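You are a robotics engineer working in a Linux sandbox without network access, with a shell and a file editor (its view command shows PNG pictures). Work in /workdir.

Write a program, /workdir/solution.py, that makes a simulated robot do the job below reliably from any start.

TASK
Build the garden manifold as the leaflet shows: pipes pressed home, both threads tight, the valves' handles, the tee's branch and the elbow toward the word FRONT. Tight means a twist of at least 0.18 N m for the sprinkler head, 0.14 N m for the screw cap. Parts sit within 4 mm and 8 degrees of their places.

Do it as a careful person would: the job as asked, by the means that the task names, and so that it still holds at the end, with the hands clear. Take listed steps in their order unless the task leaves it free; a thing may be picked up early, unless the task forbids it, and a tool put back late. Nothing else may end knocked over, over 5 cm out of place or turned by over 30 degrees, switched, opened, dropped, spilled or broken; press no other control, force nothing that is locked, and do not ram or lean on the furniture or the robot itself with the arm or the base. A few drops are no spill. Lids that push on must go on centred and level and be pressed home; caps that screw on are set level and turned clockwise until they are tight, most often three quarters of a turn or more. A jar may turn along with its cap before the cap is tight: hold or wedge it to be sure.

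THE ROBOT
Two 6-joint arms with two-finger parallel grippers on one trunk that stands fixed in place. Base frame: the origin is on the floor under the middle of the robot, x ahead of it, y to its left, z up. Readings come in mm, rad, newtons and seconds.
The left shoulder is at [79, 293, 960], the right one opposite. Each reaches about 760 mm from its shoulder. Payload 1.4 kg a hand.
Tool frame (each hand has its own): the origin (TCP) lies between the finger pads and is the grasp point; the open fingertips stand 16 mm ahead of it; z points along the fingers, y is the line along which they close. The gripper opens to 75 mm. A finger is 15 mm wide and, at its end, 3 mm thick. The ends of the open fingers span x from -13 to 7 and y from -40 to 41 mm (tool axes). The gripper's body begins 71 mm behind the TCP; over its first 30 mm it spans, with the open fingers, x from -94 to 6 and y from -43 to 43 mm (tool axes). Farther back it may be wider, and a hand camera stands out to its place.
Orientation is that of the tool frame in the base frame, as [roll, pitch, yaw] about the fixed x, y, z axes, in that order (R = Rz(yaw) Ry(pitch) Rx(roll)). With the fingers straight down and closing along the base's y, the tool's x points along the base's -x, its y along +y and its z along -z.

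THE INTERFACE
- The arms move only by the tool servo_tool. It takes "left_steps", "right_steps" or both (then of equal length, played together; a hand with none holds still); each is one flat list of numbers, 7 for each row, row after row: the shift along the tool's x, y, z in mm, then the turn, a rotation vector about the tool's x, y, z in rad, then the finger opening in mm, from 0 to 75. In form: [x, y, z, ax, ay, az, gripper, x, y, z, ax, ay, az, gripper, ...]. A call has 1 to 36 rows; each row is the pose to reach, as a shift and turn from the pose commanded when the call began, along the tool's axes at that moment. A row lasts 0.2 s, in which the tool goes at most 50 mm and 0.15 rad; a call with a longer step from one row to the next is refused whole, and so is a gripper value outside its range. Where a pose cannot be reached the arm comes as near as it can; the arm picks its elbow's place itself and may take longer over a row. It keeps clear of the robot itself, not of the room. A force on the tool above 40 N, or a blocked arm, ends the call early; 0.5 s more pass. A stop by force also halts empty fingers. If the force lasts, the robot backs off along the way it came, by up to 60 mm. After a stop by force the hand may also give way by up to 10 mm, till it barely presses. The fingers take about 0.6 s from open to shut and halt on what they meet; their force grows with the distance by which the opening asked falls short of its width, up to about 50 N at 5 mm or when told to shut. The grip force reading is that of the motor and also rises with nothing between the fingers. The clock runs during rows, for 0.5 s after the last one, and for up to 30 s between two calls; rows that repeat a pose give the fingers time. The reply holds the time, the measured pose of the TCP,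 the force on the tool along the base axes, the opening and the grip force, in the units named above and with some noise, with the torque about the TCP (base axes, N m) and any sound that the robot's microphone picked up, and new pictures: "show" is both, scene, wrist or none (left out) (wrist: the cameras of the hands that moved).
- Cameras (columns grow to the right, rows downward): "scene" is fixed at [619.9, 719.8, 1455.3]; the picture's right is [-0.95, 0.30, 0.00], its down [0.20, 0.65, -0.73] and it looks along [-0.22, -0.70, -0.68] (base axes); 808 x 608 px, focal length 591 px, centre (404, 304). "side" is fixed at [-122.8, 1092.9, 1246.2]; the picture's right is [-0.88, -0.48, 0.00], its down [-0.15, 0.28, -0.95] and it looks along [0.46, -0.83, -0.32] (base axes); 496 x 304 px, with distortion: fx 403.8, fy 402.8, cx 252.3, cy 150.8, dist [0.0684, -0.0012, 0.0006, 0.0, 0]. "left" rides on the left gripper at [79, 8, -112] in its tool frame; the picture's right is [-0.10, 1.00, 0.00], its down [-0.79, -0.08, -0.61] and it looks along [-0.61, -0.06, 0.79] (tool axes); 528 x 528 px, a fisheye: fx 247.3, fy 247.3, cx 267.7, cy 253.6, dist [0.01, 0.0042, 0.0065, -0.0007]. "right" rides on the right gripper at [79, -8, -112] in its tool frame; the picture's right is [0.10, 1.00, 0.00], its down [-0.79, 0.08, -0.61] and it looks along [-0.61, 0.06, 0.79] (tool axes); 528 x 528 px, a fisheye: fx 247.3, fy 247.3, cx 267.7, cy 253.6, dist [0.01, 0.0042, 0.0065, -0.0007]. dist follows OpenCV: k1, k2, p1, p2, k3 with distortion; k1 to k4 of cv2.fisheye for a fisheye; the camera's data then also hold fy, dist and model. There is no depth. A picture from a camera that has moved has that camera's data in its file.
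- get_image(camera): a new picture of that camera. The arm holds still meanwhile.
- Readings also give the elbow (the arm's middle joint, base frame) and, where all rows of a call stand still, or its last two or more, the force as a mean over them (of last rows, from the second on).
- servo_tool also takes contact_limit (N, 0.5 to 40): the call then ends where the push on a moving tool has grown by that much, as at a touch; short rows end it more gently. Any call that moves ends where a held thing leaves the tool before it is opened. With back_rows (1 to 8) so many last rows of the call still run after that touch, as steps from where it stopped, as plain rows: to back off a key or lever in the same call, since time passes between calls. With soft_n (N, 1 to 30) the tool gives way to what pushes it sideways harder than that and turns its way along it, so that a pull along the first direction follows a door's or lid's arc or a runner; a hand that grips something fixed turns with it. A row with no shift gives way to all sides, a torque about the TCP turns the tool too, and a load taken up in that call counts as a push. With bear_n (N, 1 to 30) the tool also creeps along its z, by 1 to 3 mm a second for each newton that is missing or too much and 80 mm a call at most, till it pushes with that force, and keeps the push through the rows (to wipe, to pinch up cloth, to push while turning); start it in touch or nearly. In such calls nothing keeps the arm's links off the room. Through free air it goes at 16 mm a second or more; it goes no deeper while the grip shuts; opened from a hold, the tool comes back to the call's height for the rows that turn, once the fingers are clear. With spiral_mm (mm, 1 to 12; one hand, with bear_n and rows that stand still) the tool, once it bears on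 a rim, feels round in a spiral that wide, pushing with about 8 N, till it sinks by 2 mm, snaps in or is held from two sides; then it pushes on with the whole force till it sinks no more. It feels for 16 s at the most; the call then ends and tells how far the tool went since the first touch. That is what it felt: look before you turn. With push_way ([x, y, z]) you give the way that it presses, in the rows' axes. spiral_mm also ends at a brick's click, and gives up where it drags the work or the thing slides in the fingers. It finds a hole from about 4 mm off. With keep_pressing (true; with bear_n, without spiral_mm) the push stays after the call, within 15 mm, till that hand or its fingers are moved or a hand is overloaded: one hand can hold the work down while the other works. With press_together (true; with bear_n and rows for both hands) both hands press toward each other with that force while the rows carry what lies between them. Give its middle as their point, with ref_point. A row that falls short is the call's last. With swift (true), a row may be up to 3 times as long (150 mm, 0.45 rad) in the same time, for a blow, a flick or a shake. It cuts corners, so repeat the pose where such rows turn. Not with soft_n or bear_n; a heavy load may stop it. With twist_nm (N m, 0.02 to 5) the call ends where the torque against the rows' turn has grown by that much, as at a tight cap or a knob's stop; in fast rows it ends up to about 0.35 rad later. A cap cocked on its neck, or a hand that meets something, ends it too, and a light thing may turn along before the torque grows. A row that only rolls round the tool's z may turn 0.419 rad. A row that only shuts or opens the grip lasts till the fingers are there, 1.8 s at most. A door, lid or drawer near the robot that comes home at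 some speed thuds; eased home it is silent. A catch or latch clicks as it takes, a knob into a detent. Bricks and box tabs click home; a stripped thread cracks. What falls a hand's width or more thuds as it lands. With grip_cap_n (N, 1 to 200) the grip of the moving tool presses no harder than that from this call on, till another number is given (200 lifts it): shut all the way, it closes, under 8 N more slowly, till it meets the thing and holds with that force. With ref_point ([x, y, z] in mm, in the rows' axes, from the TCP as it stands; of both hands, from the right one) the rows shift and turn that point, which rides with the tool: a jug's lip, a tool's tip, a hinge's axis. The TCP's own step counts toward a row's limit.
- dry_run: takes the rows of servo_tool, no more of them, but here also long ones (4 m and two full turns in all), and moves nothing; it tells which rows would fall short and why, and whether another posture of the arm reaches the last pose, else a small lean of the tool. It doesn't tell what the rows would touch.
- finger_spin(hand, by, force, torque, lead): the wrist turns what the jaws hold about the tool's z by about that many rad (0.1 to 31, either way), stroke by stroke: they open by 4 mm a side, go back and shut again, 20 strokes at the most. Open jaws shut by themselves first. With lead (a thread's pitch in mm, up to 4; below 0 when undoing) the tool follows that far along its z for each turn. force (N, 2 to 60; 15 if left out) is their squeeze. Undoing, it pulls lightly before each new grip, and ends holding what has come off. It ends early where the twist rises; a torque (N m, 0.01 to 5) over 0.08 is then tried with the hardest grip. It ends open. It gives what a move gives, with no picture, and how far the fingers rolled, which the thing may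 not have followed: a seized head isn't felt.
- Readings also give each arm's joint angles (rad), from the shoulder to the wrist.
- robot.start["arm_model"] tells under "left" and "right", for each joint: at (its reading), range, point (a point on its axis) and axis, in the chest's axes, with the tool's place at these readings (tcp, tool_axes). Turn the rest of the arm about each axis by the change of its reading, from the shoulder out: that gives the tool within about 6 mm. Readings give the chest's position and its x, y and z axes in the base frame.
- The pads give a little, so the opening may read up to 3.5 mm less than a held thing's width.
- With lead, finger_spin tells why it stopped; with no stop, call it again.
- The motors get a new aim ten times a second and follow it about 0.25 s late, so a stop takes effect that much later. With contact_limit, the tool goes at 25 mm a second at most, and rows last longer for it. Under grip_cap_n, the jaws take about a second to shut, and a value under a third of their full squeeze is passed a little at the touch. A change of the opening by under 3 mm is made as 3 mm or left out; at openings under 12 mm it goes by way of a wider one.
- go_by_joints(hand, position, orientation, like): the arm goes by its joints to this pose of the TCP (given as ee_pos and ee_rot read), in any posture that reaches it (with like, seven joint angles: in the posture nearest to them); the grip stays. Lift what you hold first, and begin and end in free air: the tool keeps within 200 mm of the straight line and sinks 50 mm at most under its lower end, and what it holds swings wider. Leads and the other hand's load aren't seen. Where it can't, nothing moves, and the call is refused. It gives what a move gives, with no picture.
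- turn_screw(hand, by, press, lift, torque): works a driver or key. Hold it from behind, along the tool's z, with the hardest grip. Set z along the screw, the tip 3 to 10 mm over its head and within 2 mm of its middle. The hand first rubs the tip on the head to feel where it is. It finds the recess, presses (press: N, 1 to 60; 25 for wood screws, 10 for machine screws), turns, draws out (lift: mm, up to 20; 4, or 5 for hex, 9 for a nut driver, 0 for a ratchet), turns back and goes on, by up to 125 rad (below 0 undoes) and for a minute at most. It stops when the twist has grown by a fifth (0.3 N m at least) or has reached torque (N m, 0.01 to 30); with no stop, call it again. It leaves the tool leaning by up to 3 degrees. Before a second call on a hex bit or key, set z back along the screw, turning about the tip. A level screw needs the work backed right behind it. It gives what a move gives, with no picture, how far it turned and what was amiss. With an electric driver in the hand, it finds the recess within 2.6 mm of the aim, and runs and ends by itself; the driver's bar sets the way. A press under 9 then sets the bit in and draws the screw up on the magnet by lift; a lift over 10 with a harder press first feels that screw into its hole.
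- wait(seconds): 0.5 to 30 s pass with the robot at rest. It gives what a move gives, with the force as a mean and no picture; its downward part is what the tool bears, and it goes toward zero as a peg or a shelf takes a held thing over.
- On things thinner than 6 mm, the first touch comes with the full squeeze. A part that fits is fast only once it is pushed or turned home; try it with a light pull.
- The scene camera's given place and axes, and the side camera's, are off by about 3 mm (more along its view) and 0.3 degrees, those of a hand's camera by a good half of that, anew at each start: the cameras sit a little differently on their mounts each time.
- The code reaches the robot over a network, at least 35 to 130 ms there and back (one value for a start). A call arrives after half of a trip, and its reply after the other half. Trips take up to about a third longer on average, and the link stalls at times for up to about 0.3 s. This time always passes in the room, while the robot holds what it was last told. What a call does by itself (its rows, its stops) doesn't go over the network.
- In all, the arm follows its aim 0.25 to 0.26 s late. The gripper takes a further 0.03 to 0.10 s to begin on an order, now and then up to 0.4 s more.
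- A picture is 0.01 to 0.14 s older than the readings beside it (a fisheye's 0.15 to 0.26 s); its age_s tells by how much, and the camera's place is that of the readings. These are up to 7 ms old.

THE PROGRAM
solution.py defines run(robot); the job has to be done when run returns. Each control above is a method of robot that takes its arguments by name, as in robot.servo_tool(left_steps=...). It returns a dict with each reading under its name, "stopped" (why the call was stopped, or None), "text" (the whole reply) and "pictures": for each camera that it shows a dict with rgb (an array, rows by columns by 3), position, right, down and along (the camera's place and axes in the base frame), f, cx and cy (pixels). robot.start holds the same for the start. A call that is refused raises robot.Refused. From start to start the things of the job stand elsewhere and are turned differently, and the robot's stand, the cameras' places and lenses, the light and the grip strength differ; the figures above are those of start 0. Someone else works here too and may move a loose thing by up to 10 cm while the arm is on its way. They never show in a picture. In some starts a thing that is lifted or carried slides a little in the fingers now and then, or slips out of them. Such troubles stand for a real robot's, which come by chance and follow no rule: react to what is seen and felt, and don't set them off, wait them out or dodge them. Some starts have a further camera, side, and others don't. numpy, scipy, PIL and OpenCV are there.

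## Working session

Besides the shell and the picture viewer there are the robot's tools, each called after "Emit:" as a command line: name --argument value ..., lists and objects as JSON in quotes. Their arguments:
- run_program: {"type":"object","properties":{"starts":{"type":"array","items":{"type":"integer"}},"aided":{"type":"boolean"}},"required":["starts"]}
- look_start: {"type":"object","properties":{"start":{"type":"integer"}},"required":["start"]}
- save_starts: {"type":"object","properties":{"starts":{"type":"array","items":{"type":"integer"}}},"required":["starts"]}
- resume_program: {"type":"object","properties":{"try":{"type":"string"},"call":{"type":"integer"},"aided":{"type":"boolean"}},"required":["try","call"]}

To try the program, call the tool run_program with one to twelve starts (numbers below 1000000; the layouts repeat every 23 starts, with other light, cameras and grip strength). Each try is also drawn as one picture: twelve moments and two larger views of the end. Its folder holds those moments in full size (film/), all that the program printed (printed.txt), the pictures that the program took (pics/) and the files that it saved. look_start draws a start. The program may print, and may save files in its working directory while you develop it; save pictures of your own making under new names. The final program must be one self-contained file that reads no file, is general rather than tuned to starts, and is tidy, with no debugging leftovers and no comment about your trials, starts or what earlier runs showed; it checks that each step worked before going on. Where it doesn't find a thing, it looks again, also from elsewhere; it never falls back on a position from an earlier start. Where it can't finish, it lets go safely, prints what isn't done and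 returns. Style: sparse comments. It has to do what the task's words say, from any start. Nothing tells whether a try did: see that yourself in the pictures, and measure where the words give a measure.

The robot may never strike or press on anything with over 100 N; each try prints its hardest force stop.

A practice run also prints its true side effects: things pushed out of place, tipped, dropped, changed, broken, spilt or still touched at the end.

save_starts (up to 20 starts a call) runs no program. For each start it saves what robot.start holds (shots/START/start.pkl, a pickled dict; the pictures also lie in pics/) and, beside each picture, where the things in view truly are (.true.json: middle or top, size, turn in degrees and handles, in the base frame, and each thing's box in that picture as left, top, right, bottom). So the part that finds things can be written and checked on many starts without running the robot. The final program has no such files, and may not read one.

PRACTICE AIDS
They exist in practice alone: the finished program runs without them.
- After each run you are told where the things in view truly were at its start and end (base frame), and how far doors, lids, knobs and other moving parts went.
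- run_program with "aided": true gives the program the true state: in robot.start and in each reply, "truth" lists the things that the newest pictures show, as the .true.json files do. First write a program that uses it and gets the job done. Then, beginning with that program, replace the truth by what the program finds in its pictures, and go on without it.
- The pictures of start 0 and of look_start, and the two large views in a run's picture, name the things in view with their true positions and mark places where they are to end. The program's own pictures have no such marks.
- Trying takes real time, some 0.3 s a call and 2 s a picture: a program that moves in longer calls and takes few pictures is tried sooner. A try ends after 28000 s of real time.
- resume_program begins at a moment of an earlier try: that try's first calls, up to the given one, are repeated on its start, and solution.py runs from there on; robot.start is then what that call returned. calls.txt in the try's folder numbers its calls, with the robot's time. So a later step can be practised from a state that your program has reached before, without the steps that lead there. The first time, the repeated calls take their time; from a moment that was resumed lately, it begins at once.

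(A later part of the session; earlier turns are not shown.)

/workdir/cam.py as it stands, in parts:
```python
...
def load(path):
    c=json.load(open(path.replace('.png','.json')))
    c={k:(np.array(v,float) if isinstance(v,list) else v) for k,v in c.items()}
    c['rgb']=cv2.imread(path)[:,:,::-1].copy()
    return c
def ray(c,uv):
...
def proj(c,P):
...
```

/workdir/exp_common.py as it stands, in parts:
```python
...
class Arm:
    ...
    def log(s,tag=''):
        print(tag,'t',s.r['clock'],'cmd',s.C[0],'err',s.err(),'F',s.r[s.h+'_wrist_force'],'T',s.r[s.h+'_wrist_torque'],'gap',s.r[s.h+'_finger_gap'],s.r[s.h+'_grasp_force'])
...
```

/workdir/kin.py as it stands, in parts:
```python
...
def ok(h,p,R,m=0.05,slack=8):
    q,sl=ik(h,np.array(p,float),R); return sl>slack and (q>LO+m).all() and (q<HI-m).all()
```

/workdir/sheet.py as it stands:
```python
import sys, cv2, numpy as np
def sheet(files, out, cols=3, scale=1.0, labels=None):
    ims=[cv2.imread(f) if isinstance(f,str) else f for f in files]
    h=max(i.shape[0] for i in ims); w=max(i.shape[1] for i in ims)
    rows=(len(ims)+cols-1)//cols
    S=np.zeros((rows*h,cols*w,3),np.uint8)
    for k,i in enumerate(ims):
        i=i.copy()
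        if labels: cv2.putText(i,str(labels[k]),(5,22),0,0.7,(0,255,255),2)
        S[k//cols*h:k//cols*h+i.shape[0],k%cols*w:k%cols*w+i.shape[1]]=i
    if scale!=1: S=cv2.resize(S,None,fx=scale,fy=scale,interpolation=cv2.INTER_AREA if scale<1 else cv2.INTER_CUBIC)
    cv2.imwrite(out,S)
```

```bash
cd /workdir
python3 - <<'E'
from sheet import *
import pickle
L=pickle.load(open('runs/006_start28/log.pkl','rb'))
print(len(L))
ims=[cv2.rotate(l['pic']['rgb'][:,:,::-1],cv2.ROTATE_180) for l in L]
sheet(ims[2:14],'v/a.png',4,0.94,range(2,14)); sheet(ims[14:26],'v/b.png',4,0.94,range(14,26)); sheet(ims[26:38],'v/c.png',4,0.94,range(26,38))
E
```

```text
40
```

View /workdir/v/a.png

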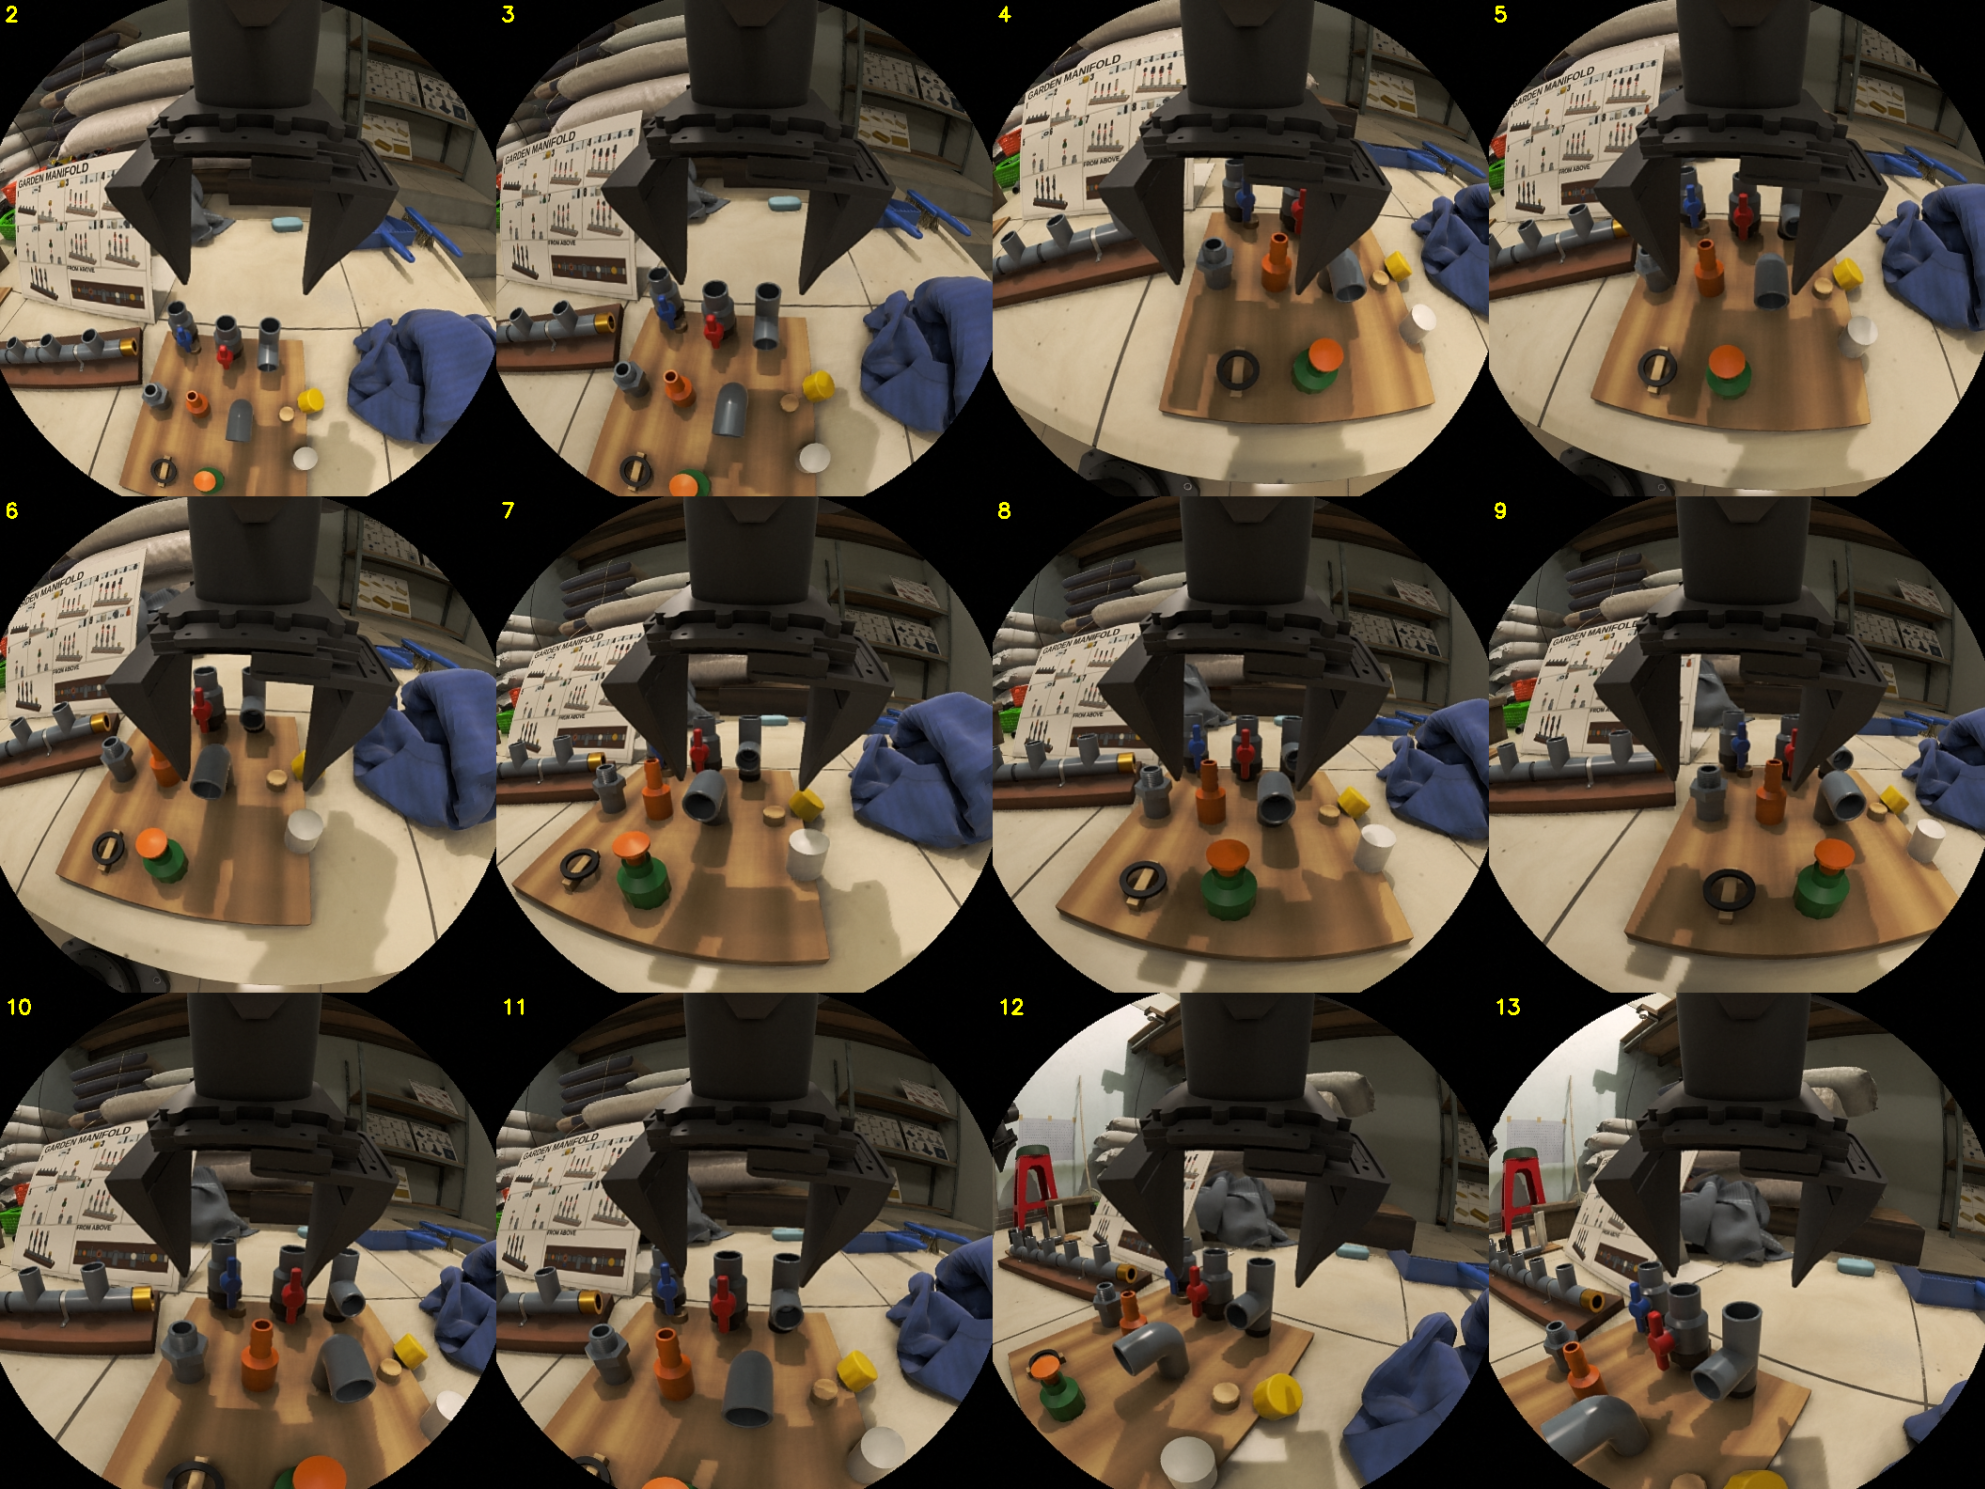

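View /workdir/v/b.png

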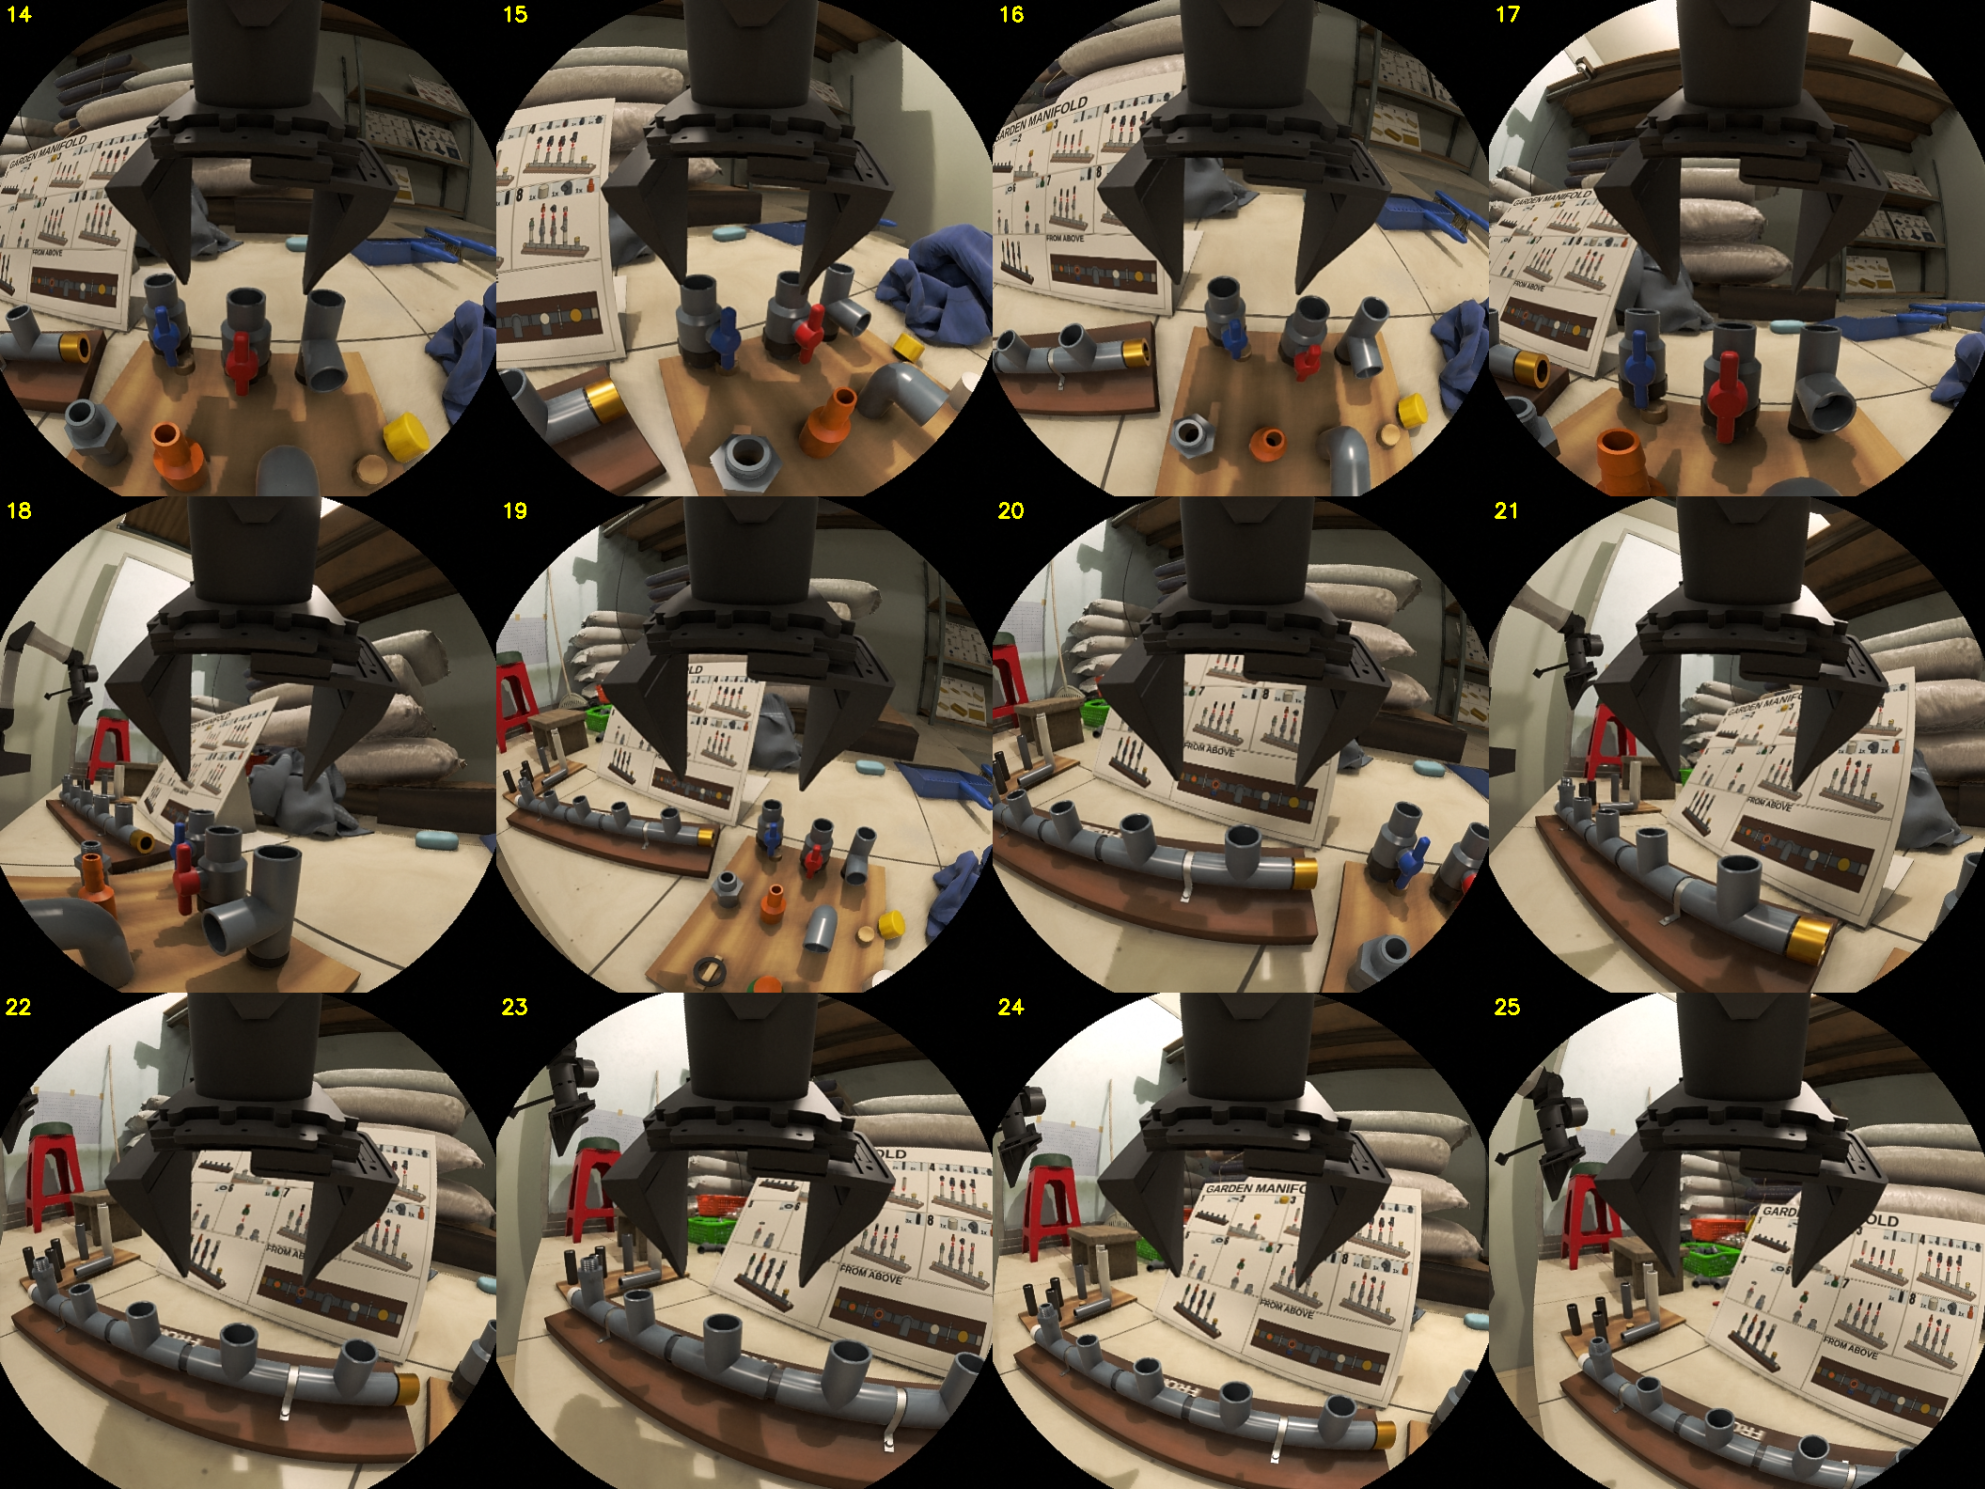

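View /workdir/v/c.png

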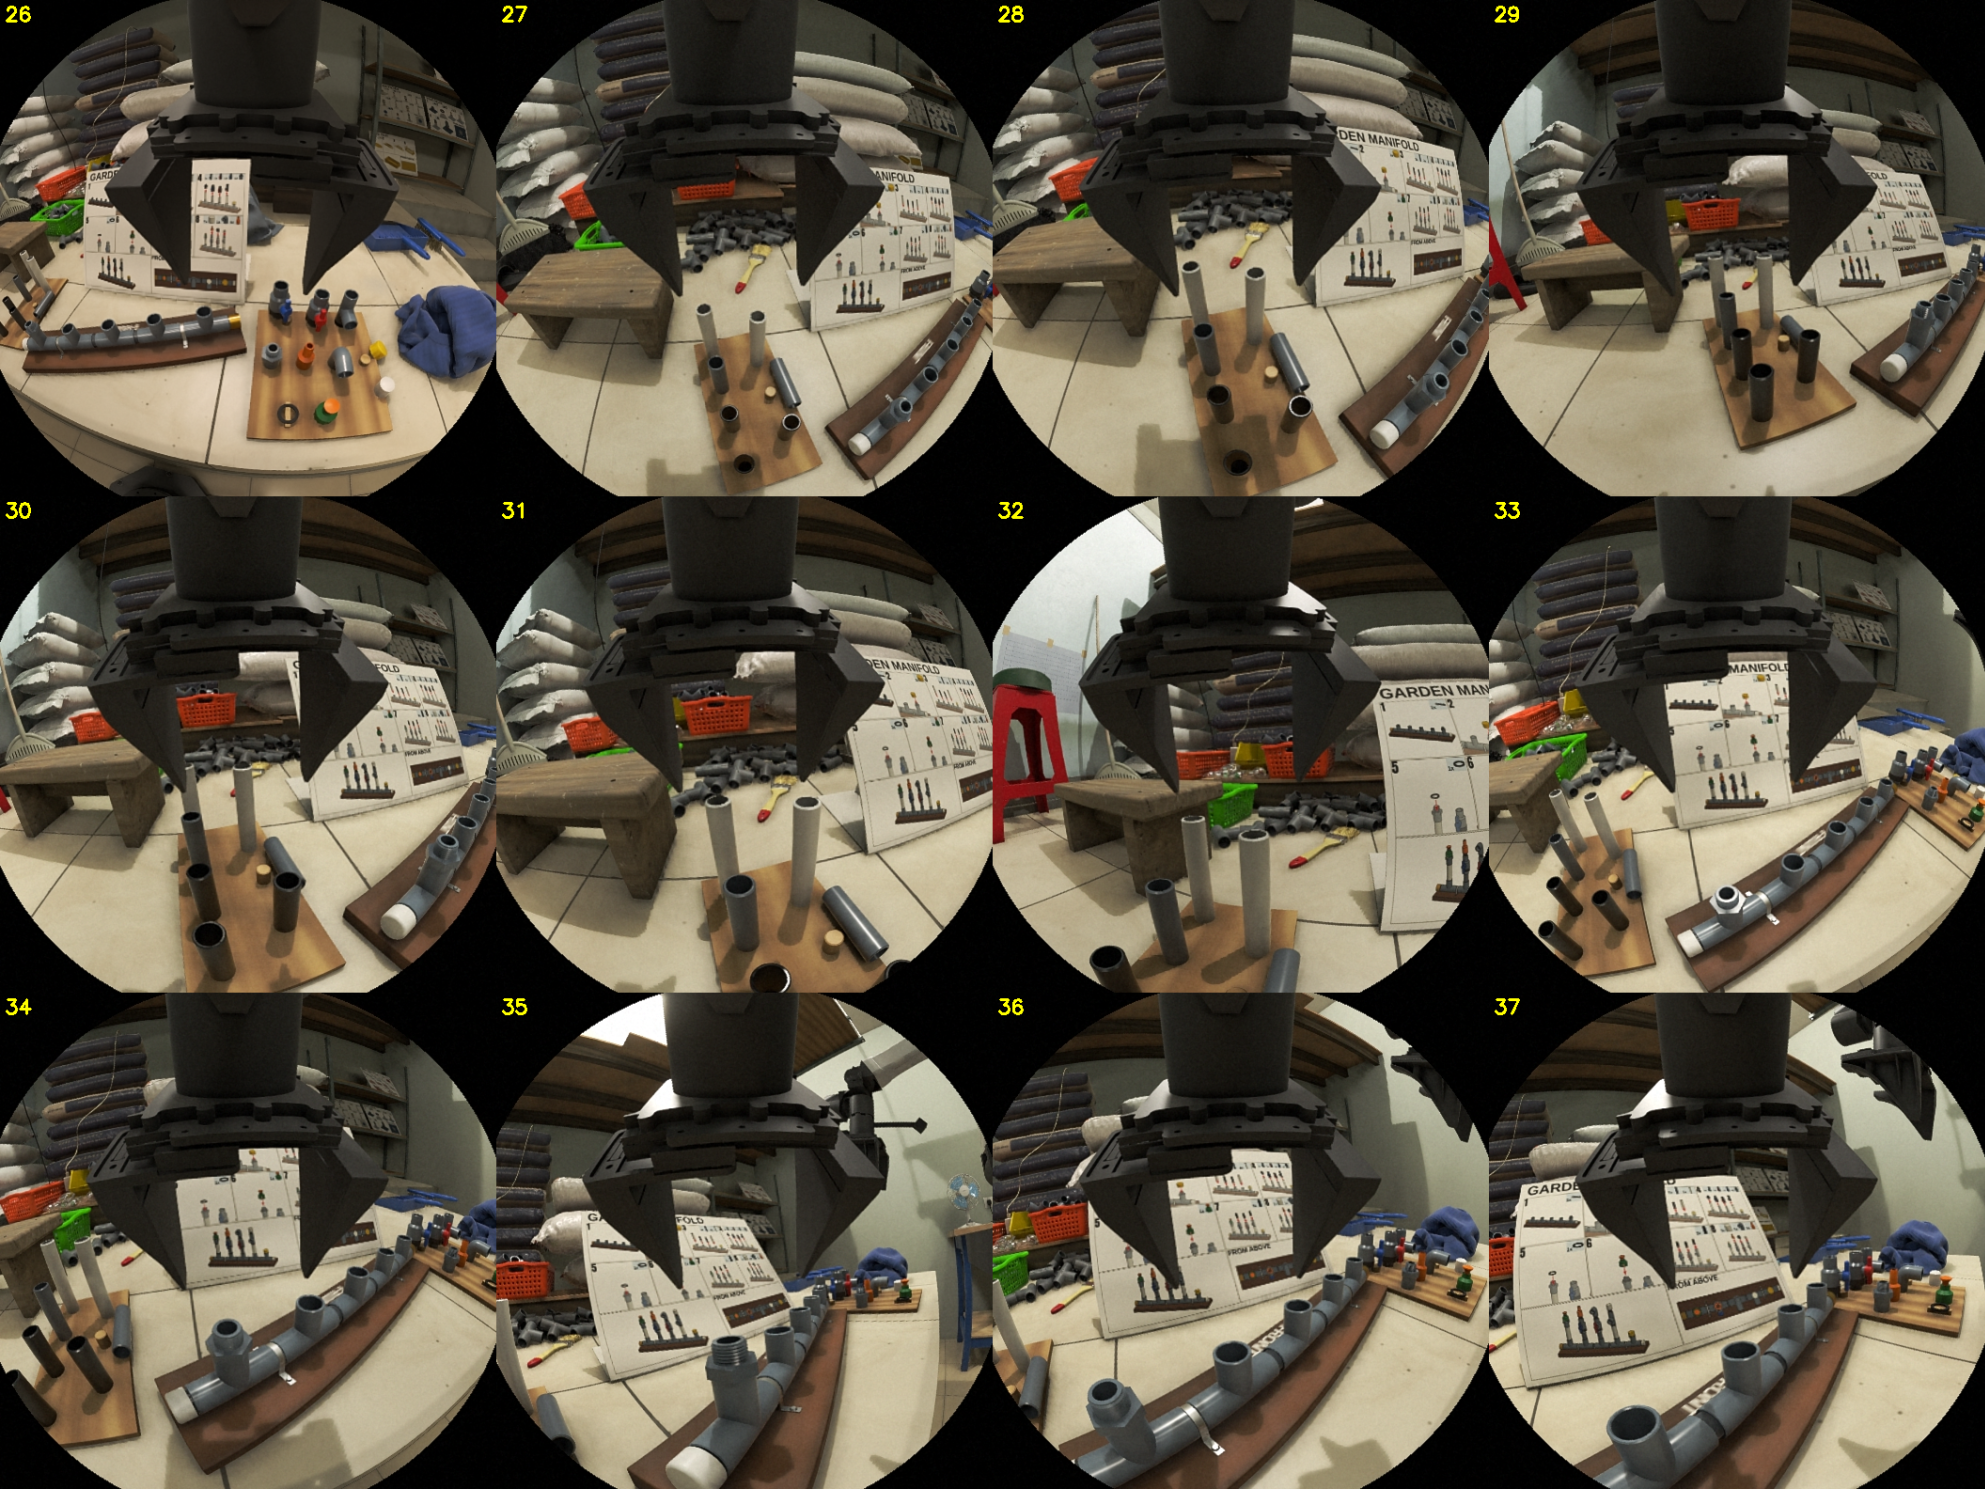

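```bash
cd /workdir; cat > zoom.py <<'E'
from cam import *; from sheet import *
def zoom(c,uv,half=0.25,n=380,up=(0,0,1)):
    d=ray(c,uv)[0]; r=np.cross(d,up); r/=np.linalg.norm(r); dn=np.cross(d,r)
    a,b=np.meshgrid(np.linspace(-half,half,n),np.linspace(-half,half,n))
    P=c['position']+100*(d+a[...,None]*r+b[...,None]*dn)
    q=proj(c,P.reshape(-1,3)).reshape(n,n,2).astype(np.float32)
    im=cv2.remap(np.ascontiguousarray(c['rgb'][:,:,::-1]),q[...,0],q[...,1],cv2.INTER_CUBIC)
    return (255*(im/255.)**0.7).astype(np.uint8)
E
python3 - <<'E'
from zoom import *
L=pickle.load(open('runs/006_start28/log.pkl','rb'))
def z(k,x,y,h):
    col=(k-2)%4; row=((k-2)%12)//4
    u,v=(x-col*496.3)/.94,(y-row*496.3)/.94
    return zoom(L[k]['pic'],(527-u,527-v),h)
ims=[z(8,1228,880,.22),z(7,640,870,.22),z(9,1728,890,.16),z(10,185,1355,.2),z(10,260,1355,.2),
 z(12,1152,1355,.22),z(13,1725,1350,.28),z(15,705,325,.28),z(17,1727,380,.3),z(18,210,875,.28),
 z(18,258,905,.33),z(12,1278,1395,.14),z(7,808,855,.16),z(35,728,1375,.25),z(21,1745,890,.22),
 z(21,1805,940,.2),z(35,700,1455,.25),z(23,885,1410,.25),z(15,745,460,.2),z(17,1618,455,.22)]
sheet(ims,'v/a.png',5)
E
```

```text
(no output)
```

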